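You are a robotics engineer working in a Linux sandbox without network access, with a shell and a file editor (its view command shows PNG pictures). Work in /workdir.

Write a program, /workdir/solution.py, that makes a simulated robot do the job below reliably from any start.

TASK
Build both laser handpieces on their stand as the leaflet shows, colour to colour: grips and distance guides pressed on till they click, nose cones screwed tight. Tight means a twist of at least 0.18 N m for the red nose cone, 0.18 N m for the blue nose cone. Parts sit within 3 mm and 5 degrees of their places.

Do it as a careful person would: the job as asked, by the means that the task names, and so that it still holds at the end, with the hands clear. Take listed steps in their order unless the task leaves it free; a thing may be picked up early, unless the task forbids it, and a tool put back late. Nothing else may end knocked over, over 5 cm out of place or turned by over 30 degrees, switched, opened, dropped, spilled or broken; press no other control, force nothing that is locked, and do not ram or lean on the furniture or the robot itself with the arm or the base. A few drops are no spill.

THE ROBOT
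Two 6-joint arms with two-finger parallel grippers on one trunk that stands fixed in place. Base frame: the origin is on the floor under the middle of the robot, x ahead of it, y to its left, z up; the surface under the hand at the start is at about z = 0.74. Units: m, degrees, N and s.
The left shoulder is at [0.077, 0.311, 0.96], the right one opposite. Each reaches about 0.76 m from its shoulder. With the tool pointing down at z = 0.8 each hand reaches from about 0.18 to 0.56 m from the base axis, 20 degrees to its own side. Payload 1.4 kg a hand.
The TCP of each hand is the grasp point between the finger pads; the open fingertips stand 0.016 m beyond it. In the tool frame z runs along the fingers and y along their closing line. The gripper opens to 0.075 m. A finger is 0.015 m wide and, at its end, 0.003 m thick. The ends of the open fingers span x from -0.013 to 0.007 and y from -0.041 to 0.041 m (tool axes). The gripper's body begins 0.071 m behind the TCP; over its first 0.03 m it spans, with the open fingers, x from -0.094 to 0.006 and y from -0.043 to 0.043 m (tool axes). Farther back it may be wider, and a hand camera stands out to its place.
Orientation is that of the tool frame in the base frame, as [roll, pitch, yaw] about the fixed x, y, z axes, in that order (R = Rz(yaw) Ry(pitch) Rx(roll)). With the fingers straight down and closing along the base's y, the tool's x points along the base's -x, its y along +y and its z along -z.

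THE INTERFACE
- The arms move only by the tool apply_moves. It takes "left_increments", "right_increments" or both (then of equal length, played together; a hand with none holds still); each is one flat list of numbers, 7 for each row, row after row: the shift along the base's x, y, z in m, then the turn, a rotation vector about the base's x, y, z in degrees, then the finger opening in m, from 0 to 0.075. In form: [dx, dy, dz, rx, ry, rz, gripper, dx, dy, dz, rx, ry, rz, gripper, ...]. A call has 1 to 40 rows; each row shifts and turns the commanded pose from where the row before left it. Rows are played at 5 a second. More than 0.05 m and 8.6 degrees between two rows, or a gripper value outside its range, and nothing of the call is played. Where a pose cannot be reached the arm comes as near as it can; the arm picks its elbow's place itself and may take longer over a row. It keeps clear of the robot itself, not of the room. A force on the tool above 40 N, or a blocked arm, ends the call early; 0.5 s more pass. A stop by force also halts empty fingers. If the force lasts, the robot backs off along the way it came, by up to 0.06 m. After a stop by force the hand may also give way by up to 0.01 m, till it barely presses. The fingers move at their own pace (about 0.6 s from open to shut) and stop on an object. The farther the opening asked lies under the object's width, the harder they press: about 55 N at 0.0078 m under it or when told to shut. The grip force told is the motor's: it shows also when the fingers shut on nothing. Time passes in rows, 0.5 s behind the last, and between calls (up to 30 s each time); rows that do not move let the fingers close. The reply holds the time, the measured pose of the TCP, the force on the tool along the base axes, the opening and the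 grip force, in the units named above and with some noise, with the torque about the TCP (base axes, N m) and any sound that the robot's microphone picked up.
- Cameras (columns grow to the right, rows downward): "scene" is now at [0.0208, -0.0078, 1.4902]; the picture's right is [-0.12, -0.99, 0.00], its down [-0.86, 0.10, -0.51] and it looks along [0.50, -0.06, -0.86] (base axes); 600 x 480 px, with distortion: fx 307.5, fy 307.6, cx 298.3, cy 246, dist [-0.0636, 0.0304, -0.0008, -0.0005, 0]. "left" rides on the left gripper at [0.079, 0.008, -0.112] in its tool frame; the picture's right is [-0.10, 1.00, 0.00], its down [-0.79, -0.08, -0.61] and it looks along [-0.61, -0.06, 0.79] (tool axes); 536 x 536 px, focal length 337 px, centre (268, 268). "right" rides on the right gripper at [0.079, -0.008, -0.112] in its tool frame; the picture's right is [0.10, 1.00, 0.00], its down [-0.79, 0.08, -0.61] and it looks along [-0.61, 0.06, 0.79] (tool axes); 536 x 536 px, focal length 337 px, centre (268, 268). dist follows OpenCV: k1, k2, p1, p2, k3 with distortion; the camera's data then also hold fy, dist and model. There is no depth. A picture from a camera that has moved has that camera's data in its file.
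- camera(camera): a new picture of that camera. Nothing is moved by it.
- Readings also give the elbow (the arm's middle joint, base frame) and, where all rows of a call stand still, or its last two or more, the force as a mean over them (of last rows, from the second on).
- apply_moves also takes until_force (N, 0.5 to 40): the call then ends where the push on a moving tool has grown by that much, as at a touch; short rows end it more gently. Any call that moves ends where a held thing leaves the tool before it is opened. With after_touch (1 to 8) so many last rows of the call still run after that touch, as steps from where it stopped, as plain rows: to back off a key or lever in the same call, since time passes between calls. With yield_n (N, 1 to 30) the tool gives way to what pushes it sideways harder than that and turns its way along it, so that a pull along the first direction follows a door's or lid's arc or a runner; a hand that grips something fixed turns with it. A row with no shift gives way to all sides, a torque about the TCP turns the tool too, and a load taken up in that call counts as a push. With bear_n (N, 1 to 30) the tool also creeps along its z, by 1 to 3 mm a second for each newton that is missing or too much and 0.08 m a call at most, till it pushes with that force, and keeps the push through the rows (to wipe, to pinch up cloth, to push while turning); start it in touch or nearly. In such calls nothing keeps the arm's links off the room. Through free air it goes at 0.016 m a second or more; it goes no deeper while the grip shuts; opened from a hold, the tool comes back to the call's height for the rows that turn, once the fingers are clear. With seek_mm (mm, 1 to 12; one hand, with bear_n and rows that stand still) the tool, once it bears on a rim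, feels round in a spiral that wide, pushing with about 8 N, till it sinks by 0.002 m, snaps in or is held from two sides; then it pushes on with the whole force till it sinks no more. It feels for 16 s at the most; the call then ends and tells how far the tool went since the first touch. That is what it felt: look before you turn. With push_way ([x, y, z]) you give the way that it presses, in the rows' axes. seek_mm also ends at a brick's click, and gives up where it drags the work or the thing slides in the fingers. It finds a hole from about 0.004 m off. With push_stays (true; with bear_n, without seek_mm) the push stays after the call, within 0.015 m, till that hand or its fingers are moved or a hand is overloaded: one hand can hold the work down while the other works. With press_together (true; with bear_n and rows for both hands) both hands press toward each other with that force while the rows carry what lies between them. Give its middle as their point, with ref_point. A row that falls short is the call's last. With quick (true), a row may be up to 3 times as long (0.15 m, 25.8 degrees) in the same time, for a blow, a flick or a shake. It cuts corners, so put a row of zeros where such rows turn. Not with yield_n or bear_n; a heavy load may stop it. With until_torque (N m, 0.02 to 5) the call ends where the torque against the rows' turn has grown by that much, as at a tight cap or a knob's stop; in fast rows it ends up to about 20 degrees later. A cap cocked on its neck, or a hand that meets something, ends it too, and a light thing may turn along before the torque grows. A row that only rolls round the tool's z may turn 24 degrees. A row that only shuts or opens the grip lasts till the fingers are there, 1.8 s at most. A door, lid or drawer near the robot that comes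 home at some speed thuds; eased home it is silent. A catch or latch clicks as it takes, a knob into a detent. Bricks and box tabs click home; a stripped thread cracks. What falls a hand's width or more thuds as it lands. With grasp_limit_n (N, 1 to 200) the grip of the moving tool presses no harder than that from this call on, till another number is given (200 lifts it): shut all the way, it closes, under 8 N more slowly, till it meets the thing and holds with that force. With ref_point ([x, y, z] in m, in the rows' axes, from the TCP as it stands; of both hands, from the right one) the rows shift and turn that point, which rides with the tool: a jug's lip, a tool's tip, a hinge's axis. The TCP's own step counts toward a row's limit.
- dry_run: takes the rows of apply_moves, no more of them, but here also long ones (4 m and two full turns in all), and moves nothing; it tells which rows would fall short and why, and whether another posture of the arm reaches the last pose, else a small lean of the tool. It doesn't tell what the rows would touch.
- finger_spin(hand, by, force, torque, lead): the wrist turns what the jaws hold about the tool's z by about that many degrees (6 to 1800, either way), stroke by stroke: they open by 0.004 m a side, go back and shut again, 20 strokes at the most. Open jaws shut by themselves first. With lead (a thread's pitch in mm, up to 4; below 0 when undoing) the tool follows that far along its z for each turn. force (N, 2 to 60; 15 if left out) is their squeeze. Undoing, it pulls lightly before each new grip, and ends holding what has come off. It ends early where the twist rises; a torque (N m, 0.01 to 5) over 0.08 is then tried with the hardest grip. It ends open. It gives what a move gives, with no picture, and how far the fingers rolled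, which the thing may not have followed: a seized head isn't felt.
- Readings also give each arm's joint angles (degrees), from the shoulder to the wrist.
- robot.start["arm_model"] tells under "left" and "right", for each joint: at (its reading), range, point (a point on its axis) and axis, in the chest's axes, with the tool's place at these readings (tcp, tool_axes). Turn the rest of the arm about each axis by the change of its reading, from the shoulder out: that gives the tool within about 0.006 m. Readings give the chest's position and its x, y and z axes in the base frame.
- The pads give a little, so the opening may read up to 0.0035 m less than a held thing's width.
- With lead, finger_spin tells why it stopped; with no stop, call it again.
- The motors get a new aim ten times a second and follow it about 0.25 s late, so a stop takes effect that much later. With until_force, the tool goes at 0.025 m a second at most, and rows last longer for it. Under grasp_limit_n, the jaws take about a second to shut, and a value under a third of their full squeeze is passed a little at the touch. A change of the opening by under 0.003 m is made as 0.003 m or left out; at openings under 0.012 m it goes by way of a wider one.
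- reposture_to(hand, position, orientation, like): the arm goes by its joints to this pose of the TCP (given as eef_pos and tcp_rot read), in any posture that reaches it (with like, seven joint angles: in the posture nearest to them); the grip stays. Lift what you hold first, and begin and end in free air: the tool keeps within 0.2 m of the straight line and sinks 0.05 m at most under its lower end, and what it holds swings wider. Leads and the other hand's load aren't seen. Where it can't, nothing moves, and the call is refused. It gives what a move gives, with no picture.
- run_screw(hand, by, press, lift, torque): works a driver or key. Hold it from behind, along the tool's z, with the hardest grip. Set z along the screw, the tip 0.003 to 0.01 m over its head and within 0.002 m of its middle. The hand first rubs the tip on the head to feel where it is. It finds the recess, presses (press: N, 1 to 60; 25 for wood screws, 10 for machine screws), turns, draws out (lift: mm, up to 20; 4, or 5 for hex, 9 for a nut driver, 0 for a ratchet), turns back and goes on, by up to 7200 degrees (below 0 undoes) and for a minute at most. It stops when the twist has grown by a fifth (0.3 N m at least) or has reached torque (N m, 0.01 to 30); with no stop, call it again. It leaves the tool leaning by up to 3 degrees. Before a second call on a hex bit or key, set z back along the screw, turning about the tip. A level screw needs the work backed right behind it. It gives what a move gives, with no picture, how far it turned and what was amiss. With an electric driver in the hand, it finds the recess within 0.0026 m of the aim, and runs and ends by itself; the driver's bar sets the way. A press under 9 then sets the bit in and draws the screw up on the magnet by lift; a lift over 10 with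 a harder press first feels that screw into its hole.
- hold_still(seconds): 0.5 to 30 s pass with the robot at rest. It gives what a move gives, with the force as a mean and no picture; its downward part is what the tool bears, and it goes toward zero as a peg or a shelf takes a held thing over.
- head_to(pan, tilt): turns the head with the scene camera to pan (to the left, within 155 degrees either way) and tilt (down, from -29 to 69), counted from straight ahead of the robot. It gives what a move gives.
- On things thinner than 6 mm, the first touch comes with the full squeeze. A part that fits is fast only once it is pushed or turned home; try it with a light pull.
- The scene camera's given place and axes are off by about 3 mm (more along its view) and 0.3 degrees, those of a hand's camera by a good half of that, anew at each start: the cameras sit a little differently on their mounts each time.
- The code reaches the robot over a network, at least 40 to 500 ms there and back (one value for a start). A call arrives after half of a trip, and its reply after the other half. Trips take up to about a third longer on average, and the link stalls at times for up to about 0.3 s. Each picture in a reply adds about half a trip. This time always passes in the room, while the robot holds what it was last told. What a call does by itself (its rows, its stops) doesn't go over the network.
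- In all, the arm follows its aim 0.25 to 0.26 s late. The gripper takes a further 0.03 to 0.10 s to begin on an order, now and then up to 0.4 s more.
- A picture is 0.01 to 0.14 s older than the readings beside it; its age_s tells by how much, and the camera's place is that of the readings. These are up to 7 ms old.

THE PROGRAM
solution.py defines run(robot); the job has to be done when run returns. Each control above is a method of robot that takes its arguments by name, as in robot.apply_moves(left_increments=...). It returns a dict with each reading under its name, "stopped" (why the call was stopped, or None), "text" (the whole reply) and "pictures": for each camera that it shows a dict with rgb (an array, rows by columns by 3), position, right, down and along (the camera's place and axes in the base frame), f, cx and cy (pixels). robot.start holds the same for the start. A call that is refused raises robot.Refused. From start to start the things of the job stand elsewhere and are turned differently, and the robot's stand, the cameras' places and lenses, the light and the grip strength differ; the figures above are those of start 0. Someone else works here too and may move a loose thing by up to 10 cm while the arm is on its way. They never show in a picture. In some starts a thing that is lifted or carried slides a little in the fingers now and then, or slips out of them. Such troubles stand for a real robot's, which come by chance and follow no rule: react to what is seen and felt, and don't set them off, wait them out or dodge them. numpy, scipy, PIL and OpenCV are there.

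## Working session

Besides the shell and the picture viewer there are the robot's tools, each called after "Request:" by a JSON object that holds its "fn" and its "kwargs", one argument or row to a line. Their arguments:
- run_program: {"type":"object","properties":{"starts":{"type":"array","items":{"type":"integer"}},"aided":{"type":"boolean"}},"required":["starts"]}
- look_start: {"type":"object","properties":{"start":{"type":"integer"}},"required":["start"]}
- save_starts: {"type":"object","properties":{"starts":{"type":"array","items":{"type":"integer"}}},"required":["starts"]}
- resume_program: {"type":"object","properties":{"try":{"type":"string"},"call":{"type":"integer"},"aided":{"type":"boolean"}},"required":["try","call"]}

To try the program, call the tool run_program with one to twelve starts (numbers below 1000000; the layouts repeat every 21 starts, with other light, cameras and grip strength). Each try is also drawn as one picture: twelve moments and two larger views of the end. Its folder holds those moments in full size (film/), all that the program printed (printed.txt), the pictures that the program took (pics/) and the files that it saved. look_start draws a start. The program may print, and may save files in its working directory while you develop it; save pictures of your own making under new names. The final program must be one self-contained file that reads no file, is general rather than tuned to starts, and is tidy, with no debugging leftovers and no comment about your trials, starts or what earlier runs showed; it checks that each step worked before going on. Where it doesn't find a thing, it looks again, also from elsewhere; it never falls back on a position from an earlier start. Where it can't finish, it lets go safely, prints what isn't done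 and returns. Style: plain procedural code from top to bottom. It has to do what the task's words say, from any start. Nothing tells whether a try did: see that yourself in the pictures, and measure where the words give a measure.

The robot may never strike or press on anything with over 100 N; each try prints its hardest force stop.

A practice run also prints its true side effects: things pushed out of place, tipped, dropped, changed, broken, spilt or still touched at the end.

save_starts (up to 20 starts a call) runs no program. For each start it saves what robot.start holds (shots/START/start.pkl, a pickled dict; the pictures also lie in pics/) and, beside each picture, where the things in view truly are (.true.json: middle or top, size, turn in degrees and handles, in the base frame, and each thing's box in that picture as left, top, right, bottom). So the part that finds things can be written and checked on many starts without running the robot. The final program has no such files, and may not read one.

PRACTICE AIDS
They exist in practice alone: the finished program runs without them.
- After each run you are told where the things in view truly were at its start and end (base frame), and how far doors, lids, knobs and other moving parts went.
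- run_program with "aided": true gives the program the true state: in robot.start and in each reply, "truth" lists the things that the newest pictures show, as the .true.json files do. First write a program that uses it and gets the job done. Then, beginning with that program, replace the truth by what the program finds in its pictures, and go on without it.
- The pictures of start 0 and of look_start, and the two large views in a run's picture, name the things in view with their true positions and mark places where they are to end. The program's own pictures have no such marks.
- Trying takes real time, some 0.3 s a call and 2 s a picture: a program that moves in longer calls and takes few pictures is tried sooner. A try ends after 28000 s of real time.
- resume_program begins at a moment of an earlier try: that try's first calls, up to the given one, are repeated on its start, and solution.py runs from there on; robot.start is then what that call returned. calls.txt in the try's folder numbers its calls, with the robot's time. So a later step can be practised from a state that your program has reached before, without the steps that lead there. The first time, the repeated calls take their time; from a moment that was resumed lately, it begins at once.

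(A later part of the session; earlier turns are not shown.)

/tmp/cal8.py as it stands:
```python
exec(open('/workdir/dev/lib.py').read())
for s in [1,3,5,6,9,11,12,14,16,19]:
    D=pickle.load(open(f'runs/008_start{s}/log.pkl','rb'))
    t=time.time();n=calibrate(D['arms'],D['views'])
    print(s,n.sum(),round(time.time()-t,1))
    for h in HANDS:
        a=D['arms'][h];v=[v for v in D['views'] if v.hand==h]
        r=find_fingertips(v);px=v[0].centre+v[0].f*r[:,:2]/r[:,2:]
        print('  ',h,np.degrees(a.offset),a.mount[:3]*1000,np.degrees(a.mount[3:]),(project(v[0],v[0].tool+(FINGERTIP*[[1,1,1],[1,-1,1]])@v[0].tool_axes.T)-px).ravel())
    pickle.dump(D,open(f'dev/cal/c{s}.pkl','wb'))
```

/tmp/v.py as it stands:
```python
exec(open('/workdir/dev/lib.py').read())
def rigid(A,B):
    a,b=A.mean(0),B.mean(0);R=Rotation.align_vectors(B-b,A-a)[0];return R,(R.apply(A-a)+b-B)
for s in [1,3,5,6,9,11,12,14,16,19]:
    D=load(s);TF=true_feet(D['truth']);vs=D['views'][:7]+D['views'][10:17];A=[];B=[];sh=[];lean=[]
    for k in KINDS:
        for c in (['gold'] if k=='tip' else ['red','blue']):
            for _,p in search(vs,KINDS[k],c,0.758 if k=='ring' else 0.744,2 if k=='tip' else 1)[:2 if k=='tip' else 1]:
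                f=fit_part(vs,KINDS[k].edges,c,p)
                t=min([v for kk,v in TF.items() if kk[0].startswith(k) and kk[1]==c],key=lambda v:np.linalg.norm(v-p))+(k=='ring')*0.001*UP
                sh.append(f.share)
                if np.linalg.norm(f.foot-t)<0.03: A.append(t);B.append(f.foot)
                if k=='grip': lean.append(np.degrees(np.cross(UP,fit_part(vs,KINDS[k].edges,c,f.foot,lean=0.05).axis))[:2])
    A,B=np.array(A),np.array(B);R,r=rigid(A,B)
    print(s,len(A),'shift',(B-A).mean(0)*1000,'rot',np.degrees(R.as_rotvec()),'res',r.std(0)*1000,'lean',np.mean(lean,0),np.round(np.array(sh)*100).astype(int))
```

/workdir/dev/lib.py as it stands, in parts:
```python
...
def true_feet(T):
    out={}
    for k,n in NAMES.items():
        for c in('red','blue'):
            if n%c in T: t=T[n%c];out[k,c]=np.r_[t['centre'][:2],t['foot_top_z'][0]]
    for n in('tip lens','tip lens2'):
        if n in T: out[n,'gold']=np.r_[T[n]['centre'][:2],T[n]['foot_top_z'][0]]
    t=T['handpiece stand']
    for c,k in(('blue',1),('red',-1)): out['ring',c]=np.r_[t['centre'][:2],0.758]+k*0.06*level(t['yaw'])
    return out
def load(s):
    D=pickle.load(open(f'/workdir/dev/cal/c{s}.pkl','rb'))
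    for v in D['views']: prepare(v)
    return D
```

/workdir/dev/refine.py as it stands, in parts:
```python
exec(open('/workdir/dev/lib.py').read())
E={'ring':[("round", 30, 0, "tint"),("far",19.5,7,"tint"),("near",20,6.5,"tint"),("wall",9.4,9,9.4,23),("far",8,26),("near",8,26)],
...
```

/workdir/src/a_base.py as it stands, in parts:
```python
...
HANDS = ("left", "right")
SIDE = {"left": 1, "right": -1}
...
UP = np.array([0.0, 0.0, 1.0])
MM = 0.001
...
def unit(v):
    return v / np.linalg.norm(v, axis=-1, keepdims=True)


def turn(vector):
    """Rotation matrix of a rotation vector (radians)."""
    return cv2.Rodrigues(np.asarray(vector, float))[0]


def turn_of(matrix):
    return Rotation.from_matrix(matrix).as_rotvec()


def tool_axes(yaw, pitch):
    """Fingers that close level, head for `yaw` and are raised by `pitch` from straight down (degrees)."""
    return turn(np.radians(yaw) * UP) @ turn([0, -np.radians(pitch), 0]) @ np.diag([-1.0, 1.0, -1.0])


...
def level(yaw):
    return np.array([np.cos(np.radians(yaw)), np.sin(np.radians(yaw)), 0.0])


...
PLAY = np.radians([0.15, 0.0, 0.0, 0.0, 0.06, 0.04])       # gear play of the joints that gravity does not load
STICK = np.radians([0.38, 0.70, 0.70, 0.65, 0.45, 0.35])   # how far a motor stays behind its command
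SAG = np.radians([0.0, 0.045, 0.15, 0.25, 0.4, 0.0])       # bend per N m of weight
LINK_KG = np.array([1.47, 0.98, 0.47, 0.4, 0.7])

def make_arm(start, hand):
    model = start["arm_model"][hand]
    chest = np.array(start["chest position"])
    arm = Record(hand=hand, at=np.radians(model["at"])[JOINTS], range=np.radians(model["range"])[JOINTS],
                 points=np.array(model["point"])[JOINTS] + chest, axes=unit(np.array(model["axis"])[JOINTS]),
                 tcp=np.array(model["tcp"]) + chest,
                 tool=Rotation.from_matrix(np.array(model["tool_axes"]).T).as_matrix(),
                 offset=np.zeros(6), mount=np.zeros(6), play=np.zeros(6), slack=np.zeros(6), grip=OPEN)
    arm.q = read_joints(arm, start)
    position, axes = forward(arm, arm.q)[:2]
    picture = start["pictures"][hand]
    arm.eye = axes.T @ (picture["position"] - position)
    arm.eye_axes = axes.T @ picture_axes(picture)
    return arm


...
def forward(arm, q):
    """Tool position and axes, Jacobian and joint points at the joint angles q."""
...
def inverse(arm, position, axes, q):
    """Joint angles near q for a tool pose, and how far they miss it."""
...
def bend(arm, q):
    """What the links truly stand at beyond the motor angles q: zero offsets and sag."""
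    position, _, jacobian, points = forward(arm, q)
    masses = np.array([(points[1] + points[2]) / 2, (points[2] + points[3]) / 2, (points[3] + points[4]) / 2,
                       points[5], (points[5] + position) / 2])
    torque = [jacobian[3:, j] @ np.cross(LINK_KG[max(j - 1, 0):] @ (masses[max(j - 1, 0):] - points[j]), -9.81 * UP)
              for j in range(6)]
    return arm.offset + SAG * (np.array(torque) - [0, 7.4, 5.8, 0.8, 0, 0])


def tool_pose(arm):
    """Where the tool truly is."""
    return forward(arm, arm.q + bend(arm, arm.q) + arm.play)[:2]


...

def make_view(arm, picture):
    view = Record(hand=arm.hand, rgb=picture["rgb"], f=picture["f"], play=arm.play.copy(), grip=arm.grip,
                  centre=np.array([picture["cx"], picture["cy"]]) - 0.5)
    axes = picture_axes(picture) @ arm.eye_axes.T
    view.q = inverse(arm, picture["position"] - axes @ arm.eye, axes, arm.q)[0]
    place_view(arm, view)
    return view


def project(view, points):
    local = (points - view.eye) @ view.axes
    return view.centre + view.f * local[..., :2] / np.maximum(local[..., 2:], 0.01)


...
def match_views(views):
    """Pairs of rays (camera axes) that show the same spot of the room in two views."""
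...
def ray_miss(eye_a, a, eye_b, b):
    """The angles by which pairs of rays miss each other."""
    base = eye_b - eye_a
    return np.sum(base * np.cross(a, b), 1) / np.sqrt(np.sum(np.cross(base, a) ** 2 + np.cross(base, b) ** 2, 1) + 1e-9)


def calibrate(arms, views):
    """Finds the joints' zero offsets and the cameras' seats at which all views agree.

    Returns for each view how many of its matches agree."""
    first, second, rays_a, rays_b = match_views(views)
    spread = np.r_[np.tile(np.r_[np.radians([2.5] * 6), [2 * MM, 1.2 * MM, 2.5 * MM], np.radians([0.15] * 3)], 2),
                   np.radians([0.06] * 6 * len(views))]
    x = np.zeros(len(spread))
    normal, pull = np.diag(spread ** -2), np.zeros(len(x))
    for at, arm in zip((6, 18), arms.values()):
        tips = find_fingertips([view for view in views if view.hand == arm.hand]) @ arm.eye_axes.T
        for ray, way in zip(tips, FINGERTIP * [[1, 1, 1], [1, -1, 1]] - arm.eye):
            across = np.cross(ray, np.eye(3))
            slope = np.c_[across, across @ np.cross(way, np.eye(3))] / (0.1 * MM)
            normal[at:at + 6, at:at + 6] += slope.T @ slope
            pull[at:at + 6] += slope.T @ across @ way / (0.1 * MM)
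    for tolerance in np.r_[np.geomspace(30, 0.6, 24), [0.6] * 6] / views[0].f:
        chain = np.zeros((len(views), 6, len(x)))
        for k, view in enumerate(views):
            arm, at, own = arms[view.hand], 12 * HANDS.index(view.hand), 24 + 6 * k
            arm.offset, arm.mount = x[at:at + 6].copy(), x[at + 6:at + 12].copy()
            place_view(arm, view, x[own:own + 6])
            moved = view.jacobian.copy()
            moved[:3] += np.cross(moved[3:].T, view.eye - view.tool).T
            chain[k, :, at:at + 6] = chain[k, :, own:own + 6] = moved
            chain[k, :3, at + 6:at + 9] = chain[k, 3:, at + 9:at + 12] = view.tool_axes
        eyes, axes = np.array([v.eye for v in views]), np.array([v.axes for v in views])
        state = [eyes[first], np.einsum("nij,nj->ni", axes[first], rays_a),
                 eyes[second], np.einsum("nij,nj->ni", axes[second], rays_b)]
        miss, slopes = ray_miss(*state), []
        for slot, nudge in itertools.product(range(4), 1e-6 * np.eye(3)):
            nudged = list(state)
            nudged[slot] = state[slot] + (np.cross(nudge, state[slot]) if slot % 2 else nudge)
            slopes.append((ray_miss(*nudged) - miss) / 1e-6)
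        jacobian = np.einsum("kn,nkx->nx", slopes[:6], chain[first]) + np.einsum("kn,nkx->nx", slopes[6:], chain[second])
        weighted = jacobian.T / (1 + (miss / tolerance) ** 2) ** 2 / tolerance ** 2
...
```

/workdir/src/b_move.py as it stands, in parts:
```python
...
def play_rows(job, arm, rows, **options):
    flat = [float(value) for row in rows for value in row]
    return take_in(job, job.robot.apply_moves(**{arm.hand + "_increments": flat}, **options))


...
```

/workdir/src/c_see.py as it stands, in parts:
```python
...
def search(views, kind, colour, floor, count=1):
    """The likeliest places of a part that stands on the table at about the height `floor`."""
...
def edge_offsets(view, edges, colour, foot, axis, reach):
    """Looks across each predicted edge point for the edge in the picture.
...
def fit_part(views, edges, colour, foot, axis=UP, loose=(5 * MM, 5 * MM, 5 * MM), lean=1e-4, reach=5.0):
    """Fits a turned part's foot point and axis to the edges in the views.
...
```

```bash
cd /workdir && cat > dev/anchor.py <<'E'
exec(open('/workdir/dev/lib.py').read())
# linearised information on each view's pose (shift of eye, turn), from SIFT and from the parts
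out={}
for s in [1,3,5,6,9,11,12,14,16,19]:
    D=load(s);TF=true_feet(D['truth']);vs=D['views'];n=len(vs)
    parts=[]
    for k in KINDS:
        for c in (['gold'] if k=='tip' else ['red','blue']):
            for _,p in search(vs,KINDS[k],c,0.752 if k=='ring' else 0.738,2 if k=='tip' else 1)[:2 if k=='tip' else 1]:
                f=fit_part(vs,KINDS[k].edges,c,p)
                t=min([v for kk,v in TF.items() if kk[0].startswith(k) and kk[1]==c],key=lambda v:np.linalg.norm(v-p))+(k=='ring')*0.001*UP
                if f.share>0.6: parts.append((k,c,f.foot,t))
    N=6*n+3*len(parts)+3;H=np.zeros((N,N));g=np.zeros(N)
    a,b,ra,rb=match_views(vs)
    eyes,axes=np.array([v.eye for v in vs]),np.array([v.axes for v in vs])
    st=[eyes[a],np.einsum('nij,nj->ni',axes[a],ra),eyes[b],np.einsum('nij,nj->ni',axes[b],rb)]
    miss=ray_miss(*st);J=np.zeros((len(a),N))
    for slot in range(4):
        for i,d in enumerate(1e-6*np.eye(3)):
            m=list(st);m[slot]=st[slot]+(np.cross(d,st[slot]) if slot%2 else d)
            J[np.arange(len(a)),6*(a if slot<2 else b)+3*(slot%2)+i]=(ray_miss(*m)-miss)/1e-6
    tol=0.6/vs[0].f;w=1/(1+(miss/tol)**2)**2/tol**2
    H+=(J.T*w)@J;g-=(J.T*w)@miss
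    for j,(k,c,p,t) in enumerate(parts):
        for i,v in enumerate(vs):
            if np.linalg.norm(v.eye-p)>0.45: continue
            f=fit_part([v],KINDS[k].edges,c,p,loose=(2*MM,)*3,reach=3)
            if f.share<0.6 or f.support<30: continue
            pts,nr,off,cl,_=edge_offsets(v,KINDS[k].edges,c,f.foot,UP,1.5)
            sh=np.stack([np.sum((project(v,pts+1e-5*d)-project(v,pts))*nr,1)/1e-5 for d in np.eye(3)],1)
            w=cl/(1+(off/0.6)**2)*0.5;off=off+sh@(f.foot-p)
            J=np.zeros((len(pts),N));J[:,6*i:6*i+3]=-sh;J[:,6*i+3:6*i+6]=-np.cross(pts-v.eye,sh)
            J[:,6*n+3*j:6*n+3*j+3]=sh;J[:,-3:]=np.cross(pts-p,sh)
            H+=(J.T*w)@J;g+=(J.T*w)@off
    for v in vs: v.soft=v.tint=v.rgb=v.hidden=None
    out[s]=dict(H=H,g=g,parts=parts,views=vs,arms=D['arms'],stand=D['truth']['handpiece stand'])
    r=[p for k,c,p,t in parts if k=='ring'];print(s,len(parts),np.linalg.norm(r[0]-r[1]))
pickle.dump(out,open('dev/anchor.pkl','wb'))
E
python3 dev/anchor.py
```

```text
1 12 0.11597559653752341
3 12 0.11515723342056172
5 12 0.11554151574726827
6 12 0.11619560167323428
9 12 0.11657011326192922
11 12 0.11582565796441598
12 12 0.11586728894926453
14 12 0.11563661434071959
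16 12 0.1158949817261681
19 12 0.11600535999512722
```

```bash
cd /workdir && cat > dev/anchor2.py <<'E'
exec(open('/workdir/dev/lib.py').read())
A=pickle.load(open('dev/anchor.pkl','rb'))
def torques(arm,q):
    position,_,jac,points=forward(arm,q)
    masses=np.array([(points[1]+points[2])/2,(points[2]+points[3])/2,(points[3]+points[4])/2,points[5],(points[5]+position)/2])
    return np.array([jac[3:,j]@np.cross(LINK_KG[max(j-1,0):]@(masses[max(j-1,0):]-points[j]),-9.81*UP) for j in range(6)]),points
def build(d,opt):
    vs,n=d['views'],len(d['views']);P=d['parts'];N=len(d['g'])
    cols=[];sig=[];names=[];base=np.zeros(N)
    def col(name,s,fn):
        c=np.zeros(N)
        for i,v in enumerate(vs):
            r=fn(i,v)
            if r is not None: c[6*i:6*i+6]=r
        cols.append(c);sig.append(s);names.append(name)
    for i,v in enumerate(vs):
        a=d['arms'][v.hand];v.M=v.jacobian.copy();v.M[:3]+=np.cross(v.M[3:].T,v.eye-v.tool).T
        v.tq,v.pts=torques(a,v.q)
        p,r,_,_=forward(a,v.q+bend(a,v.q)+v.play)
        e=p+r@(a.eye+a.mount[:3]);base[6*i:6*i+6]=np.r_[e-v.eye,turn_of(r@v.tool_axes.T)]
        base[6*i:6*i+6]-=v.M@a.offset
    G=[]
    rad=np.radians
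    for j in range(6): col(f'off{j}',rad(2),lambda i,v:v.M[:,j])
    for j in (1,2,3,4,5): col(f'sag{j}',rad(1),lambda i,v:v.M[:,j]*(v.tq[j]-[0,7.4,5.8,0.8,0,0][j]))
    for j in (0,3,4,5): col(f'play{j}',rad(.3),lambda i,v:v.M[:,j]*(v.play[j]/PLAY[j] if PLAY[j] else 0))
    if 'sign' in opt:
        for j in (4,5): col(f'sgn{j}',rad(.3),lambda i,v:v.M[:,j]*np.tanh(v.tq[j]/0.05))
    if 'basebend' in opt:
        col('basebend',rad(.3),lambda i,v:np.r_[np.cross(v.M[3:,1],v.eye-v.pts[0]),v.M[3:,1]]*(v.tq[1]-7.4))
    if 'link' in opt:
        for j in (1,2,3): col(f'len{j}',2*MM,lambda i,v:np.r_[unit(v.pts[j+1]-v.pts[j]),0,0,0])
        for k in range(3): col(f'base{k}',10*MM,lambda i,v:np.eye(6)[k]*(SIDE[v.hand] if k==1 else 1))
        for k in range(3): col(f'tool{k}',3*MM,lambda i,v:np.r_[v.tool_axes[:,k]*(SIDE[v.hand] if k==1 else 1),0,0,0])
    ng=len(cols)
    for h in HANDS:
        for j in range(6): col(f'{h}{j}',rad(2),lambda i,v:v.M[:,j]*(v.hand==h))
        for k in range(3): col(f'{h}m{k}',0.3*MM,lambda i,v:np.r_[v.tool_axes[:,k],0,0,0]*(v.hand==h))
        for k in range(3): col(f'{h}r{k}',rad(.12),lambda i,v:np.r_[0,0,0,v.tool_axes[:,k]]*(v.hand==h))
        if 'own' in opt:
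            for j in (1,2,3,4): col(f'{h}s{j}',rad([0,.02,.04,.1,.15][j]),lambda i,v:v.M[:,j]*(v.tq[j]-[0,7.4,5.8,0.8,0,0][j])*(v.hand==h))
            col(f'{h}p',rad(.08),lambda i,v:v.M[:,0]*v.play[0]/PLAY[0]*(v.hand==h))
        if 'gain' in opt:
            for j in range(6): col(f'{h}g{j}',0.005,lambda i,v:v.M[:,j]*(v.q[j]-rad([0,40,0,0,90,0][j]))*(v.hand==h))
        if 'dh' in opt:
            for j in range(6):
                for k in range(3):
                    def fn(i,v):
                        if v.hand!=h: return None
                        ax=v.M[3:,j];o=unit(np.cross(ax,v.M[3:,j+1] if j in(0,3,4) else (v.pts[j+1]-v.pts[j] if j<5 else v.tool_axes[:,0])));w=[ax,o,np.cross(ax,o)][k]
                        return np.r_[np.cross(w,v.eye-v.pts[j]),w]
                    if k: col(f'{h}d{j}{k}',rad(.2),fn)
        if 'armbase' in opt:
            for k in range(3): col(f'{h}b{k}',2*MM,lambda i,v:np.eye(6)[k]*(v.hand==h))
            for k in range(2): col(f'{h}t{k}',rad(.3),lambda i,v:np.r_[np.cross(np.eye(3)[k],v.eye-v.pts[0]),np.eye(3)[k]]*(v.hand==h))
    if 'stand' in opt:
        for k in range(3): col(f'S{k}',15*MM,lambda i,v:np.eye(6)[k])
        col('Syaw',rad(2),lambda i,v:np.r_[np.cross(UP,v.eye),UP])
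    nl=len(cols)
    for m in range(n):
        for j in range(6): col('jit',rad(0.05),lambda i,v:v.M[:,j] if i==m else None)
    for j,(k,c,p,t) in enumerate(P):
        if k=='ring': t=np.r_[d['stand']['centre'][:2],0.759]+(1 if c=='blue' else -1)*0.058*level(d['stand']['yaw'])
        base[6*n+3*j:6*n+3*j+3]=t-p
        for a in range(3):
            cc=np.zeros(N);cc[6*n+3*j+a]=1;cols.append(cc);sig.append((0.4 if k=='ring' else 0.3)*MM);names.append('part')
    return np.array(cols).T*sig,np.array(sig),names,base,ng,nl
def solve(opt,show=False):
    Bs=[build(d,opt) for d in A.values()];ng=Bs[0][4];NG=np.eye(ng);gG=np.zeros(ng);keep=[];cost=0;ld=0
    for d,(B,sig,names,base,_,nl) in zip(A.values(),Bs):
        H,g=d['H'],d['g'];n=B.T@H@B;r=B.T@(g-H@base);L=n[ng:,ng:]+np.eye(len(n)-ng);Li=np.linalg.inv(L)
        NG+=n[:ng,:ng]-n[:ng,ng:]@Li@n[ng:,:ng];gG+=r[:ng]-n[:ng,ng:]@Li@r[ng:];keep.append((Li,r[ng:],n[ng:,:ng]))
        cost+=base@H@base-2*g@base-r[ng:]@Li@r[ng:];ld+=np.linalg.slogdet(L)[1]
    xg=np.linalg.solve(NG,gG);cost-=gG@xg;ld+=np.linalg.slogdet(NG)[1]
    X=[Li@(r-c@xg) for Li,r,c in keep];sig,names,nl=Bs[0][1],Bs[0][2],Bs[0][5]
    jit=np.array([x[nl-ng:nl-ng+120].reshape(20,6) for x in X])*0.05
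    sc=lambda nm,v:v*1000 if nm.startswith(('len','base0','base1','base2','tool','S0','S1','S2')) or nm[-2:-1] in('m','b') else np.degrees(v)
    print(opt,'cost %.0f evid %.0f'%(cost,cost+ld),'jit',jit.std((0,1)).round(3),'parts %.2f'%np.mean([x[-36:].std() for x in X]))
    if show:
        print('  ',' '.join('%s %.2f'%(nm,sc(nm,v*s)) for nm,v,s in zip(names,xg,sig)))
        Y=np.array([x[:nl-ng] for x in X])*sig[ng:nl]
        print('  ',' '.join('%s %.2f'%(nm,sc(nm,v)) for nm,v in zip(names[ng:nl],Y.std(0)) if not nm.startswith('right')))
    return X
for opt in ([],['stand'],['stand','link'],['stand','sign'],['stand','basebend'],['stand','own'],['stand','gain'],['stand','dh'],['stand','armbase'],['armbase']):
    solve(opt,opt in(['stand'],['stand','link']))
E
python3 dev/anchor2.py
```

```text
[] cost 9735 evid 14054 jit [0.12 0.08 0.08 0.05 0.14 0.1 ] parts 3.51
['stand'] cost 1187 evid 5792 jit [0.03 0.03 0.03 0.03 0.04 0.04] parts 3.24
   off0 0.02 off1 0.25 off2 0.38 off3 0.51 off4 0.01 off5 -0.29 sag1 -0.00 sag2 -0.06 sag3 -0.03 sag4 0.15 sag5 -0.09 play0 0.00 play3 0.00 play4 0.03 play5 -0.03
   left0 1.12 left1 0.20 left2 0.30 left3 1.98 left4 1.22 left5 1.29 leftm0 0.27 leftm1 0.20 leftm2 0.30 leftr0 0.06 leftr1 0.07 leftr2 0.07 S0 6.01 S1 2.04 S2 1.26 Syaw 0.96
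['stand', 'link'] cost 1104 evid 5754 jit [0.03 0.03 0.03 0.03 0.04 0.04] parts 3.23
   off0 -0.03 off1 0.35 off2 0.38 off3 0.36 off4 0.04 off5 -0.35 sag1 0.01 sag2 -0.05 sag3 0.04 sag4 0.01 sag5 -0.16 play0 -0.00 play3 0.00 play4 0.03 play5 -0.03 len1 -1.14 len2 0.23 len3 -0.73 base0 3.55 base1 -0.75 base2 5.61 tool0 0.73 tool1 0.07 tool2 0.32
   left0 1.12 left1 0.21 left2 0.29 left3 1.98 left4 1.22 left5 1.29 leftm0 0.27 leftm1 0.20 leftm2 0.29 leftr0 0.06 leftr1 0.07 leftr2 0.06 S0 6.01 S1 2.08 S2 1.26 Syaw 0.97
['stand', 'sign'] cost 1174 evid 5784 jit [0.03 0.03 0.03 0.03 0.04 0.04] parts 3.24
['stand', 'basebend'] cost 1187 evid 5796 jit [0.03 0.03 0.03 0.03 0.04 0.04] parts 3.24
['stand', 'own'] cost 1144 evid 5847 jit [0.03 0.03 0.03 0.03 0.04 0.04] parts 3.24
['stand', 'gain'] cost 943 evid 5808 jit [0.02 0.03 0.03 0.02 0.04 0.04] parts 3.20
['stand', 'dh'] cost 892 evid 5755 jit [0.03 0.03 0.03 0.03 0.04 0.03] parts 3.20
['stand', 'armbase'] cost 20 evid 4785 jit [0.02 0.02 0.02 0.02 0.02 0.02] parts 3.06
['armbase'] cost 387 evid 4974 jit [0.02 0.02 0.02 0.02 0.02 0.02] parts 3.05
```

```bash
cd /workdir && sed -i "s/sig.append((0.4 if k=='ring' else 0.3)\*MM)/sig.append((15 if k=='ring' and a<2 else 0.3)*MM)/; /^for opt in/,\$d" dev/anchor2.py && cat >> dev/anchor2.py <<'E'
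if __name__=='__main__':
  for opt in (['stand'],['stand','link'],['stand','own'],['stand','gain'],['stand','dh'],['stand','armbase'],['armbase'],['stand','armbase','link'],['stand','armbase','own'],['stand','armbase','gain'],['stand','armbase','dh']):
    X=solve(opt,opt in(['stand'],['stand','armbase']))
E
python3 dev/anchor2.py
```

```text
['stand'] cost -2412 evid 2469 jit [0.03 0.03 0.03 0.03 0.04 0.04] parts 1.24
   off0 0.01 off1 0.23 off2 0.39 off3 0.51 off4 0.01 off5 -0.30 sag1 -0.00 sag2 -0.06 sag3 -0.03 sag4 0.16 sag5 -0.05 play0 -0.00 play3 0.00 play4 0.03 play5 -0.03
   left0 1.15 left1 0.20 left2 0.31 left3 1.96 left4 1.24 left5 1.27 leftm0 0.27 leftm1 0.21 leftm2 0.32 leftr0 0.04 leftr1 0.05 leftr2 0.07 S0 5.89 S1 2.40 S2 1.32 Syaw 0.99
['stand', 'link'] cost -2496 evid 2429 jit [0.03 0.03 0.03 0.02 0.04 0.04] parts 1.20
['stand', 'own'] cost -2454 evid 2524 jit [0.03 0.03 0.03 0.02 0.04 0.04] parts 1.24
['stand', 'gain'] cost -2620 evid 2520 jit [0.02 0.03 0.03 0.02 0.04 0.03] parts 1.20
['stand', 'dh'] cost -2688 evid 2450 jit [0.02 0.03 0.03 0.02 0.04 0.03] parts 1.15
['stand', 'armbase'] cost -3512 evid 1528 jit [0.02 0.02 0.01 0.01 0.02 0.02] parts 0.82
   off0 0.00 off1 0.45 off2 0.43 off3 0.37 off4 -0.01 off5 -0.25 sag1 -0.02 sag2 -0.08 sag3 -0.04 sag4 0.20 sag5 -0.04 play0 0.00 play3 0.00 play4 0.02 play5 -0.01
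   left0 1.06 left1 0.32 left2 0.27 left3 2.00 left4 1.26 left5 1.36 leftm0 0.09 leftm1 0.12 leftm2 0.11 leftr0 0.04 leftr1 0.05 leftr2 0.04 leftb0 0.29 leftb1 1.46 leftb2 1.02 leftt0 0.11 leftt1 0.30 S0 5.74 S1 2.34 S2 1.07 Syaw 0.94
['armbase'] cost -3140 evid 1722 jit [0.02 0.02 0.01 0.01 0.02 0.02] parts 0.78
['stand', 'armbase', 'link'] cost -3539 evid 1542 jit [0.02 0.02 0.01 0.01 0.02 0.02] parts 0.81
['stand', 'armbase', 'own'] cost -3529 evid 1607 jit [0.02 0.02 0.01 0.01 0.02 0.02] parts 0.82
['stand', 'armbase', 'gain'] cost -3551 evid 1741 jit [0.02 0.02 0.01 0.01 0.02 0.01] parts 0.82
['stand', 'armbase', 'dh'] cost -3558 evid 1725 jit [0.02 0.02 0.01 0.01 0.01 0.01] parts 0.82
```

```bash
cd /workdir && cat > /tmp/a.py <<'E'
__name__='x'
exec(open('dev/anchor2.py').read().replace("2*MM,lambda i,v:np.eye(6)[k]*(v.hand==h)","10*MM,lambda i,v:np.eye(6)[k]*(v.hand==h)").replace("rad(.3),lambda i,v:np.r_[np.cross(np.eye(3)[k]","rad(.6),lambda i,v:np.r_[np.cross(np.eye(3)[k]"))
opt=['armbase'];X=solve(opt,True)
B,sig,names,base,ng,nl=build(A[1],opt)
Y=np.array([x[:nl-ng] for x in X])*sig[ng:nl]
for s,y in zip(A,Y):
    print(s,*[f"| {np.degrees(z[:6])} {z[12:15]*1000} {np.degrees(z[15:17])}" for z in (y[:17],y[17:])])
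for s in (1,6,9):
    st=pickle.load(open(f'shots/{s}/start.pkl','rb'));print(st['chest position'],st['chest axes'],st['arm_model']['left']['point'][0],st['arm_model']['left']['axis'][0])
E
python3 /tmp/a.py
```

```text
['armbase'] cost -3624 evid 1478 jit [0.02 0.02 0.01 0.01 0.02 0.01] parts 0.77
   off0 0.01 off1 0.50 off2 0.43 off3 0.36 off4 -0.01 off5 -0.24 sag1 -0.02 sag2 -0.08 sag3 -0.04 sag4 0.22 sag5 -0.05 play0 0.00 play3 0.00 play4 0.02 play5 -0.00
   left0 0.42 left1 0.34 left2 0.27 left3 2.01 left4 1.26 left5 1.36 leftm0 0.09 leftm1 0.12 leftm2 0.09 leftr0 0.04 leftr1 0.06 leftr2 0.04 leftb0 8.41 leftb1 1.94 leftb2 1.31 leftt0 0.12 leftt1 0.34
1 | [-0.11  0.11 -0.12  0.7   0.1   0.16] [ 5.29 -0.7   2.13] [-0.01 -0.72] | [ 0.08 -0.09  0.22 -1.47  0.21  1.58] [-2.31 -1.22  2.53] [ 0.   -0.77]
3 | [ 0.04  0.51  0.82  0.27 -0.51  1.28] [8.11 2.67 3.  ] [ 0.08 -1.53] | [ 0.14  0.07 -0.68  1.31  0.02  1.75] [ 5.38 -2.42 -2.23] [ 0.06 -0.75]
5 | [ 0.26 -0.28  0.01  1.16  0.19  1.97] [7.28 2.57 0.04] [ 0.13 -0.64] | [ 0.01 -0.27 -0.11 -0.63 -0.2  -1.23] [-0.16  0.22 -0.04] [ 0.06 -0.67]
6 | [ 0.38 -0.33  0.07 -3.73  1.67 -1.73] [-12.98  -2.74   4.04] [ 0.03 -0.54] | [ 0.35 -0.24 -0.4   2.57  0.83  0.7 ] [10.86 -0.34 -1.89] [ 0.08 -0.43]
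9 | [ 0.41  0.58 -0.19  2.08  1.06  0.03] [11.46 -0.54  2.29] [-0.2  -0.99] | [-0.19 -0.44  0.38  1.99  0.32 -1.6 ] [12.36  3.5   0.51] [-0.11 -0.42]
11 | [ 0.42  0.69 -0.01 -1.93  1.51 -0.75] [-4.53 -1.85  4.11] [-0.09 -1.36] | [-0.14 -0.37 -0.09 -0.68 -0.93  0.96] [-0.49 -3.11 -0.04] [ 0.01 -0.55]
12 | [-0.48 -0.15  0.02 -3.29 -0.56  0.75] [-10.47  -1.64   4.12] [ 0.23 -0.53] | [-0.43 -0.02  0.54 -2.2  -1.78  0.68] [-3.38 -3.28  3.94] [-0.08 -0.84]
14 | [-0.21  0.07 -0.18  1.71 -0.79 -1.68] [ 9.07 -0.89  1.3 ] [ 0.04 -0.62] | [-0.08  0.01 -0.09 -2.   -0.9   2.39] [-5.95 -3.31  2.21] [-0.14 -0.8 ]
16 | [-0.15  0.11  0.02 -1.06  0.22 -1.9 ] [-1.88 -3.21  3.79] [-0.06 -0.71] | [-0.07  0.08  0.22  0.98 -0.36  1.35] [ 8.05 -1.62  1.88] [-0.08 -0.78]
19 | [-0.94 -0.03  0.03  1.5  -2.9  -1.99] [9.38 1.08 1.95] [ 0.09 -0.62] | [ 0.72  0.49 -0.05  3.08  2.8  -2.97] [15.44  6.31  0.24] [ 0.2  -1.12]
[-0.0, -0.0, 0.9601] [[1.0, -0.0004, 0.0], [0.0004, 1.0, 0.0], [0.0, 0.0, 1.0]] [0.06, 0.3, -0.0409] [0.0, 0.0, -1.0]
[0.0, 0.0001, 0.9598] [[1.0, -0.0004, 0.0], [0.0004, 1.0, 0.0], [0.0, 0.0, 1.0]] [0.06, 0.3, -0.0409] [0.0, 0.0, -1.0]
[0.0, 0.0, 0.9602] [[1.0, -0.0004, 0.0], [0.0004, 1.0, 0.0], [0.0, 0.0, 1.0]] [0.06, 0.3, -0.0409] [0.0, 0.0, -1.0]
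```

```bash
cd /workdir && python3 - <<'E'
s=open('dev/anchor2.py').read()
s=s.replace("        if 'armbase' in opt:","""        for L in range(7):
            if f'T{L}' in opt:
                for k in range(3):
                    def fn(i,v):
                        if v.hand!=h: return None
                        a=d['arms'][h];q=v.q.copy();q[L:]=a.at[L:]
                        return np.r_[(forward(a,q)[1]@a.tool.T)[:,k],0,0,0]
                    col(f'{h}{L}b{k}',6*MM,fn)
        if 'tilt' in opt:
            for k in range(2): col(f'{h}t{k}',rad(.3),lambda i,v:np.r_[np.cross(np.eye(3)[k],v.eye-v.pts[0]),np.eye(3)[k]]*(v.hand==h))
        if 'armbase' in opt:""")
s=s.replace("    ng=len(cols)","""    if 'gt' in opt:
        col('gt',rad(1),lambda i,v:np.r_[np.cross(np.eye(3)[1],v.eye-v.pts[0]),np.eye(3)[1]])
        for k in (0,2): col(f'base{k}',10*MM,lambda i,v:np.eye(6)[k])
    ng=len(cols)""")
open('dev/anchor2.py','w').write(s)
E
cat > /tmp/a.py <<'E'
__name__='x'
exec(open('dev/anchor2.py').read())
for L in range(7): solve([f'T{L}','gt'])
solve(['T0'],True);solve(['T0','gt'],True);solve(['T0','gt','tilt'],True)
E
python3 /tmp/a.py
```

```text
['T0', 'gt'] cost -3422 evid 1476 jit [0.02 0.02 0.02 0.02 0.03 0.03] parts 0.78
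['T1', 'gt'] cost 576 evid 5451 jit [0.1  0.03 0.04 0.04 0.08 0.06] parts 1.37
['T2', 'gt'] cost 2572 evid 7401 jit [0.1  0.06 0.07 0.04 0.09 0.07] parts 1.53
['T3', 'gt'] cost 617 evid 5456 jit [0.1  0.04 0.04 0.04 0.08 0.06] parts 1.41
['T4', 'gt'] cost 2485 evid 7385 jit [0.09 0.06 0.07 0.04 0.09 0.07] parts 1.51
['T5', 'gt'] cost 2454 evid 7360 jit [0.09 0.06 0.07 0.04 0.1  0.07] parts 1.49
['T6', 'gt'] cost 2370 evid 7294 jit [0.1  0.07 0.07 0.04 0.1  0.07] parts 1.49
['T0'] cost -2724 evid 2159 jit [0.03 0.03 0.02 0.02 0.04 0.03] parts 1.18
   off0 -0.01 off1 0.19 off2 0.41 off3 0.53 off4 0.01 off5 -0.33 sag1 -0.00 sag2 -0.05 sag3 -0.03 sag4 0.16 sag5 -0.04 play0 -0.00 play3 0.00 play4 0.03 play5 -0.03
   left0 0.39 left1 0.16 left2 0.27 left3 2.02 left4 1.24 left5 1.34 leftm0 0.12 leftm1 0.14 leftm2 0.12 leftr0 0.05 leftr1 0.06 leftr2 0.05 left0b0 8.56 left0b1 1.98 left0b2 1.64
['T0', 'gt'] cost -3422 evid 1476 jit [0.02 0.02 0.02 0.02 0.03 0.03] parts 0.78
   off0 0.01 off1 0.52 off2 0.43 off3 0.35 off4 -0.01 off5 -0.23 sag1 -0.02 sag2 -0.08 sag3 -0.04 sag4 0.23 sag5 -0.06 play0 0.01 play3 0.00 play4 0.02 play5 -0.00 gt -0.80 base0 2.99 base2 1.66
   left0 0.39 left1 0.17 left2 0.27 left3 2.01 left4 1.24 left5 1.34 leftm0 0.11 leftm1 0.13 leftm2 0.11 leftr0 0.04 leftr1 0.06 leftr2 0.05 left0b0 8.46 left0b1 1.88 left0b2 1.58
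['T0', 'gt', 'tilt'] cost -3621 evid 1381 jit [0.02 0.02 0.01 0.01 0.02 0.02] parts 0.75
   off0 0.01 off1 0.52 off2 0.43 off3 0.35 off4 -0.01 off5 -0.23 sag1 -0.02 sag2 -0.08 sag3 -0.04 sag4 0.23 sag5 -0.06 play0 0.00 play3 0.00 play4 0.02 play5 -0.00 gt -0.81 base0 2.93 base2 1.54
   left0 0.41 left1 0.33 left2 0.27 left3 2.01 left4 1.26 left5 1.36 leftm0 0.10 leftm1 0.13 leftm2 0.09 leftr0 0.04 leftr1 0.05 leftr2 0.04 left0b0 8.38 left0b1 1.92 left0b2 1.32 leftt0 0.11 leftt1 0.31
```

```bash
cd /workdir && cat > /tmp/a.py <<'E'
__name__='x'
exec(open('dev/anchor2.py').read().replace("6*MM,fn","10*MM,fn"))
opt=['T0','gt','tilt'];X=solve(opt)
B,sig,names,base,ng,nl=build(A[1],opt)
Y=np.array([x[:nl-ng] for x in X])*sig[ng:nl];R=[]
for s,y in zip(A,Y):
  row=[]
  for h,z in zip(HANDS,(y[:17],y[17:])):
    st=pickle.load(open(f'shots/{s}/start.pkl','rb'));a=make_arm(st,h);p0=forward(a,a.q)[0]
    a.offset=z[:6]+np.radians([0,.52,.43,.35,0,-.23])
    p=forward(a,a.q+bend(a,a.q))[0];w=np.r_[z[15:17],0]+np.radians([0,-.81,0])
    p=a.points[0]+turn(w)@(p-a.points[0])+z[12:15]+[.0029,0,.0015]
    row+=list((p-p0)*1000)+list(p0*1000)
  R.append(row)
R=np.array(R);print(R.round(1));print(R.mean(0),R.std(0))
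E
python3 /tmp/a.py
```

```text
['T0', 'gt', 'tilt'] cost -3647 evid 1414 jit [0.02 0.02 0.01 0.01 0.02 0.02] parts 0.75
[[   0.6   -2.4    2.2  263.9  462.3  962.7   -0.4   -2.5    1.   261.9 -462.  1020.5]
 [   2.7   -4.     0.1  245.2  482.9  962.     0.7    1.1    0.8  278.6 -440.5 1020.9]
 [  -0.2    1.8    1.8  356.9  222.3  986.3    0.6   -0.8    0.6  293.7 -417.3  963.3]
 [  -2.9    7.6    3.   277.3  439.8  960.4    0.1   -4.1    1.3  342.2 -195.6  964.8]
 [   1.6   -3.6    3.1  277.3  438.4  962.6    1.6    8.5    1.1  246.4 -486.2  963.3]
 [  -2.6    6.     2.   229.6  495.8 1025.4    1.1   -1.1    0.3  288.9 -422.9  962.9]
 [  -0.4    2.9    2.2  292.9  416.7  962.1   -0.1    1.3    1.6  336.8 -203.9  964.4]
 [   0.4    1.8    2.7  339.1  203.6  964.2    0.6   -2.6    1.4  278.9 -438.7  961.4]
 [  -0.6    0.4    2.5  299.2  399.2  962.7    3.2    4.8    0.3  209.  -515.  1002.2]
 [   4.1   -5.9    1.2  261.1  466.6  964.4    0.     6.8    2.7  265.6 -460.   984.7]]
[   0.27    0.47    2.09  284.25  402.78  971.29    0.74    1.14    1.11  280.21 -404.19  980.85] [  2.05   4.2    0.85  37.6   98.89  19.4    0.98   4.03   0.69  37.51 105.9   23.44]
```

```bash
cd /workdir && cat >> /tmp/a.py <<'E'
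Z=np.r_[Y[:,:17],Y[:,17:]];O=np.c_[np.degrees(Z[:,:6]),np.degrees(Z[:,15:17])];b=Z[:,12:15]*1000
C=np.linalg.lstsq(O[:,:6],b,rcond=None)[0];print(C.T,(b-O[:,:6]@C).std(0));print(np.corrcoef(O.T))
sd=np.r_[np.ones(10),-np.ones(10)][:,None]
O2=np.c_[O[:,:6],O[:,:6]*sd];C=np.linalg.lstsq(O2,b,rcond=None)[0];print(C.T,(b-O2@C).std(0))
E
python3 /tmp/a.py | tail -14
```

```text
[[-0.23  1.19  4.49  4.12 -0.08  0.03]
 [-0.87 -1.14  3.81  0.95  0.92 -0.2 ]
 [-3.39  3.04  1.97 -0.61  0.76 -0.08]] [0.24 1.37 0.59]
[[ 1.    0.34 -0.25  0.19  0.91 -0.02 -0.01 -0.37]
 [ 0.34  1.    0.06  0.18  0.3  -0.11 -0.2  -0.87]
 [-0.25  0.06  1.   -0.26 -0.22  0.01 -0.11 -0.37]
 [ 0.19  0.18 -0.26  1.    0.13 -0.18  0.1   0.  ]
 [ 0.91  0.3  -0.22  0.13  1.   -0.27  0.04 -0.25]
 [-0.02 -0.11  0.01 -0.18 -0.27  1.   -0.1  -0.05]
 [-0.01 -0.2  -0.11  0.1   0.04 -0.1   1.    0.12]
 [-0.37 -0.87 -0.37  0.   -0.25 -0.05  0.12  1.  ]]
[[ 0.02  1.39  3.93  4.06 -0.29  0.02  0.71  0.2  -0.32 -0.04 -0.17  0.12]
 [ 0.23 -0.04  0.32 -0.04  0.14 -0.07  7.03 -0.34  0.21  0.02 -3.1   0.64]
 [-5.11  3.    2.28 -0.48  1.46 -0.06  0.42 -0.69 -0.17  0.17  0.08 -0.19]] [0.16 0.3  0.43]
```

```bash
cd /workdir && python3 - <<'E'
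s=open('src/a_base.py').read()
s=s.replace("SAG = np.radians([0.0, 0.045, 0.15, 0.25, 0.4, 0.0])  ","SAG = np.radians([0.0, 0.025, 0.07, 0.21, 0.6, 0.0])  ")
s=s.replace("LINK_KG = ","DROOP = np.radians([0.0, 0.52, 0.43, 0.35, 0.0, -0.23])    # bend under the arm's usual weight\nLINK_KG = ")
s=s.replace("offset=np.zeros(6), mount=np.zeros(6),","offset=np.zeros(6), base=np.zeros(6), mount=np.zeros(6),\n                ")
s=s.replace("return arm.offset + SAG *","return arm.offset + DROOP + SAG *")
a=s.index("def tool_pose(arm):");b=s.index("def make_view(")
s=s[:a]+'''def seat(arm):
    """How the arm's foot truly sits: a rotation and a shift from the model's frame into the room."""
    rotation = turn(arm.base[3:] + np.radians([0, -0.8, 0]))
    return rotation, arm.points[0] - rotation @ arm.points[0] + arm.base[:3] + [3 * MM, 0, 1.5 * MM]


def true_pose(arm, q, play):
    position, axes, jacobian, _ = forward(arm, q + bend(arm, q) + play)
    rotation, shift = seat(arm)
    return rotation @ position + shift, rotation @ axes, jacobian


def tool_pose(arm):
    """Where the tool truly is."""
    return true_pose(arm, arm.q, arm.play)[:2]


def motors_for(arm, position, axes, q=None):
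    """Motor angles that truly bring the tool to a pose, and the least room (degrees) left to a joint's end."""
    rotation, shift = seat(arm)
    q, miss = inverse(arm, rotation.T @ (position - shift), rotation.T @ axes, arm.q if q is None else q)
    q = q - bend(arm, q - arm.offset - DROOP)
    room = np.degrees(np.minimum(q - arm.range[:, 0], arm.range[:, 1] - q)).min()
    return q, (room if miss < 1e-4 else -90.0)


def place_view(arm, view, extra=0.0):
    """Sets the true place and axes of a hand camera's view from the motor angles that it was taken at."""
    view.tool, view.tool_axes, view.jacobian = true_pose(arm, view.q, view.play + extra)
    view.eye = view.tool + view.tool_axes @ (arm.eye + arm.mount[:3])
    view.axes = view.tool_axes @ turn(arm.mount[3:]) @ arm.eye_axes


'''+s[b:]
a=s.index("    spread = np.r_[");b=s.index("    x = np.zeros(len(spread))")
s=s[:a]+'''    each = np.r_[np.radians([0.5, 0.35, 0.3, 2.2, 1.6, 1.6]), [2 * MM, 1.2 * MM, 2.5 * MM], np.radians([0.12] * 3),
                 [9 * MM, 2.5 * MM, 1.7 * MM], np.radians([0.12, 0.3, 0.01])]
    spread = np.r_[each, each, np.radians([0.03] * 6 * len(views))]
'''+s[b:]
s=s.replace("zip((6, 18), arms.values())","zip((6, 24), arms.values())").replace("12 * HANDS.index(view.hand), 24 + 6 * k","18 * HANDS.index(view.hand), 36 + 6 * k")
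s=s.replace("arm.offset, arm.mount = x[at:at + 6].copy(), x[at + 6:at + 12].copy()","arm.offset, arm.mount, arm.base = x[at:at + 18].copy().reshape(3, 6)")
s=s.replace("""        eyes, axes = np.array([v.eye""","""            chain[k, :, at + 12:at + 18] = np.eye(6)
            chain[k, :3, at + 15:at + 18] = np.cross(np.eye(3), view.eye - arm.points[0]).T
        eyes, axes = np.array([v.eye""")
s=s.replace("Finds the joints' zero offsets and the cameras' seats","Finds the joints' zero offsets and the seats of arms and cameras")
open('src/a_base.py','w').write(s)
s=open('/tmp/cal8.py').read()
s=s.replace("    t=time.time()","    for a in D['arms'].values(): a.base=np.zeros(6)\n    for v in D['views']: place_view(D['arms'][v.hand],v)\n    t=time.time()")
open('/tmp/cal8.py','w').write(s)
E
python3 /tmp/cal8.py | grep -v '^ ' | tr '\n' ';'; echo; sed -i 's/+k\*0.06\*level/+k*0.058*level/' dev/lib.py; sed -i "s/if np.linalg.norm(f.foot-t)<0.03:/if f.share>0.6 and k!='ring':/" /tmp/v.py; python3 /tmp/v.py; ls runs/007_start0; head -c 1500 runs/007_start0/printed.txt; python3 -c "
import pickle;D=pickle.load(open('runs/007_start0/log.pkl','rb'));print(type(D),len(D));x=D[0] if isinstance(D,list) else D;print(str(x)[:1500])"
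```

```text
1 6598 2.3;3 4534 2.0;5 6508 2.2;6 7270 2.4;9 6238 2.4;11 9116 2.6;12 6308 2.4;14 5918 2.4;16 4826 2.3;19 6024 2.3;
1 10 shift [ 1.63  0.58 -0.55] rot [-0.01  0.55 -0.02] res [0.16 0.07 0.1 ] lean [0.05 0.03] [84 70 91 88 76 82 82 88 96 93 93 92]
3 10 shift [-5.01 -0.92 -1.55] rot [-0.09  1.   -0.05] res [0.15 0.14 0.09] lean [-0.08  0.29] [84 74 91 87 81 76 82 85 95 88 89 86]
5 10 shift [-0.44 -0.24  2.24] rot [-0.08  0.35  0.22] res [0.23 0.18 0.05] lean [-0.07 -0.26] [78 79 82 81 68 62 75 82 95 92 85 93]
6 10 shift [3.87 0.02 3.01] rot [-0.11  0.17 -0.21] res [0.25 0.2  0.08] lean [-0.07 -0.19] [83 76 87 81 70 79 75 76 87 83 85 88]
9 10 shift [-8.4   0.68  0.79] rot [0.16 0.39 0.36] res [0.1  0.18 0.16] lean [ 0.05 -0.02] [85 77 88 83 73 81 75 73 86 87 88 86]
11 10 shift [ 5.09  3.97 -1.43] rot [0.01 0.64 0.25] res [0.17 0.37 0.1 ] lean [0.08 0.04] [79 73 86 81 72 69 77 83 97 90 85 92]
12 10 shift [ 9.89  1.38 -1.57] rot [-0.03  0.67 -0.13] res [0.12 0.19 0.1 ] lean [-0.1   0.31] [81 70 87 84 79 83 76 69 87 86 80 87]
14 10 shift [1.38 2.6  0.3 ] rot [0.07 0.34 0.04] res [0.19 0.32 0.11] lean [0.11 0.15] [81 80 88 87 78 79 83 85 89 89 89 91]
16 10 shift [-0.2   1.41 -1.05] rot [ 0.01  0.65 -0.13] res [0.18 0.37 0.11] lean [0.09 0.12] [81 79 90 90 83 83 89 83 95 92 93 92]
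19 10 shift [-10.75 -10.11   0.93] rot [-0.14  0.78 -0.78] res [0.14 0.6  0.18] lean [-0.15  0.  ] [78 72 88 79 71 70 76 82 89 90 85 91]
calls.txt
film
film.png
log.pkl
pics
printed.txt
solution.py
<class 'list'> 121
('idle', 4.0, array([0.55564754, 0.44790547, 1.63130708, 0.27725679, 1.59354481,
       0.02269372]), array([0.55018653, 0.42946514, 1.64723833, 0.29490601, 1.58996028,
       0.02494853]), array([0.5 , 0.03, 0.93]), array([0.4949, 0.0356, 0.9306]), [-3.2, 3.0, 0.1])
```

```bash
cd /workdir && cat > /tmp/body.py <<'E'
import pickle
def run(robot):
    job=Record(robot=robot,arms={h:make_arm(robot.start,h) for h in HANDS});log=[]
    for h in HANDS:
        a=job.arms[h];s=SIDE[h];C=list(forward(a,a.q)[:2])
        def go(tag,rows,**o):
            for r in rows: C[0]=C[0]+r[:3];C[1]=turn(np.radians(r[3:6]))@C[1]
            rep=play_rows(job,a,rows,**o)
            log.append(dict(tag=tag,hand=h,q=a.q.copy(),qc=inverse(a,C[0],C[1],a.q)[0],C=list(C),rep={k:v for k,v in rep.items() if k not in('pictures','truth')}))
            return rep
        def to(tag,p,R,n): go(tag,[np.r_[(p-C[0])/n,np.degrees(turn_of(R@C[1].T))/n,0.0]]*n+[np.zeros(7)]*2)
        Z=[np.zeros(7)]*2
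        to('go',np.array([0.40,s*0.4,0.9]),tool_axes(s*20,45),14)
        for k in range(6):
            for sg in (1,-1,-1,1):
                for _ in range(2):
                    d=np.zeros(7);d[k]=sg*(0.006 if k<3 else 2);go('free',[d]+Z)
        to('go',np.array([0.33,s*0.42,0.79]),tool_axes(s*20,35),8)
        for i in range(40):
            r=go('down',[np.r_[0,0,-0.004,0,0,0,0]]+Z)
            if r[h+'_contact_force'][2]>28 or r['stopped']: break
        for j in range(i+1): go('up',[np.r_[0,0,0.004,0,0,0,0]]+Z)
        go('until',[np.r_[0,0,-0.004,0,0,0,0]]*25,until_force=12)
        go('zero',Z);go('zero',Z)
        go('bear',Z*5,bear_n=20,push_way=[0,0,-1]);go('zero',Z)
        go('bearstay',Z*5,bear_n=20,push_way=[0,0,-1],push_stays=True);go('zero',Z)
        go('lift',[np.r_[0,0,0.02,0,0,0,0]]*6+Z)
    pickle.dump(dict(log=log,arms=job.arms),open('log.pkl','wb'))
E
cat src/a_base.py src/b_move.py /tmp/body.py > solution.py
```

```text
(no output)
```

Request:
{"fn": "run_program", "kwargs": {
  "starts": [0,3],
  "aided": true
}}

```text
start 0: the program ran to its end; ended at 229 s after 168 calls; force stops 0; side effects: none; picture: runs/009_start0/film.png
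truly, at the start (base frame, m): handpiece stand middle [0.516, 0.048, 0.762], turned 168.0 degrees; red focus lens middle [0.48, -0.195, 0.757], turned -90.0 degrees; tip lens middle [0.525, -0.215, 0.752], turned -90.0 degrees; blue focus lens middle [0.48, -0.285, 0.757], turned -90.0 degrees; tip lens middle [0.525, -0.265, 0.752], turned -90.0 degrees; red handpiece grip middle [0.565, 0.215, 0.792], turned -90.0 degrees; red nose cone middle [0.485, 0.305, 0.77], turned -90.0 degrees; red distance guide middle [0.57, -0.298, 0.771], turned -90.0 degrees; blue handpiece grip middle [0.565, 0.305, 0.792], turned -90.0 degrees; blue nose cone middle [0.485, 0.215, 0.77], turned -90.0 degrees; blue distance guide middle [0.57, -0.182, 0.771], turned -90.0 degrees; grip tray middle [0.525, 0.26, 0.747], turned -90.0 degrees; optics tray middle [0.525, -0.24, 0.747], turned -90.0 degrees
truly, at the end (base frame, m): handpiece stand middle [0.516, 0.048, 0.762], turned 168.0 degrees; red focus lens middle [0.48, -0.195, 0.757], turned -90.0 degrees; tip lens middle [0.525, -0.215, 0.752], turned -90.0 degrees; blue focus lens middle [0.48, -0.285, 0.757], turned -90.0 degrees; tip lens middle [0.525, -0.265, 0.752], turned -90.0 degrees; red handpiece grip middle [0.565, 0.215, 0.792], turned -90.0 degrees; red nose cone middle [0.485, 0.305, 0.77], turned -90.0 degrees; red distance guide middle [0.57, -0.298, 0.771], turned -90.0 degrees; blue handpiece grip middle [0.565, 0.305, 0.792], turned -90.0 degrees; blue nose cone middle [0.485, 0.215, 0.77], turned -90.0 degrees; blue distance guide middle [0.57, -0.182, 0.771], turned -90.0 degrees; grip tray middle [0.525, 0.26, 0.747], turned -90.0 degrees; optics tray middle [0.525, -0.24, 0.747], turned -90.0 degrees

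start 3: the program ran to its end; ended at 263 s after 162 calls; force stops 0; side effects: none; picture: runs/009_start3/film.png
truly, at the start (base frame, m): handpiece stand middle [0.446, 0.066, 0.762], turned -76.0 degrees; red focus lens middle [0.48, -0.145, 0.757], turned -90.0 degrees; tip lens middle [0.525, -0.165, 0.752], turned -90.0 degrees; blue focus lens middle [0.48, -0.235, 0.757], turned -90.0 degrees; tip lens middle [0.525, -0.215, 0.752], turned -90.0 degrees; red handpiece grip middle [0.565, 0.286, 0.792], turned -88.0 degrees; red nose cone middle [0.483, 0.374, 0.77], turned -88.0 degrees; red distance guide middle [0.57, -0.248, 0.771], turned -90.0 degrees; blue handpiece grip middle [0.563, 0.376, 0.792], turned -88.0 degrees; blue nose cone middle [0.485, 0.284, 0.77], turned -88.0 degrees; blue distance guide middle [0.57, -0.132, 0.771], turned -90.0 degrees; grip tray middle [0.524, 0.33, 0.747], turned -88.0 degrees; optics tray middle [0.525, -0.19, 0.747], turned -90.0 degrees
truly, at the end (base frame, m): handpiece stand middle [0.446, 0.066, 0.762], turned -76.0 degrees; red focus lens middle [0.48, -0.145, 0.757], turned -90.0 degrees; tip lens middle [0.525, -0.165, 0.752], turned -90.0 degrees; blue focus lens middle [0.48, -0.235, 0.757], turned -90.0 degrees; tip lens middle [0.525, -0.215, 0.752], turned -90.0 degrees; red handpiece grip middle [0.565, 0.286, 0.792], turned -88.0 degrees; red nose cone middle [0.483, 0.374, 0.77], turned -88.0 degrees; red distance guide middle [0.57, -0.248, 0.771], turned -90.0 degrees; blue handpiece grip middle [0.563, 0.376, 0.792], turned -88.0 degrees; blue nose cone middle [0.485, 0.284, 0.77], turned -88.0 degrees; blue distance guide middle [0.57, -0.132, 0.771], turned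 -90.0 degrees; grip tray middle [0.524, 0.33, 0.747], turned -88.0 degrees; optics tray middle [0.525, -0.19, 0.747], turned -90.0 degrees
```

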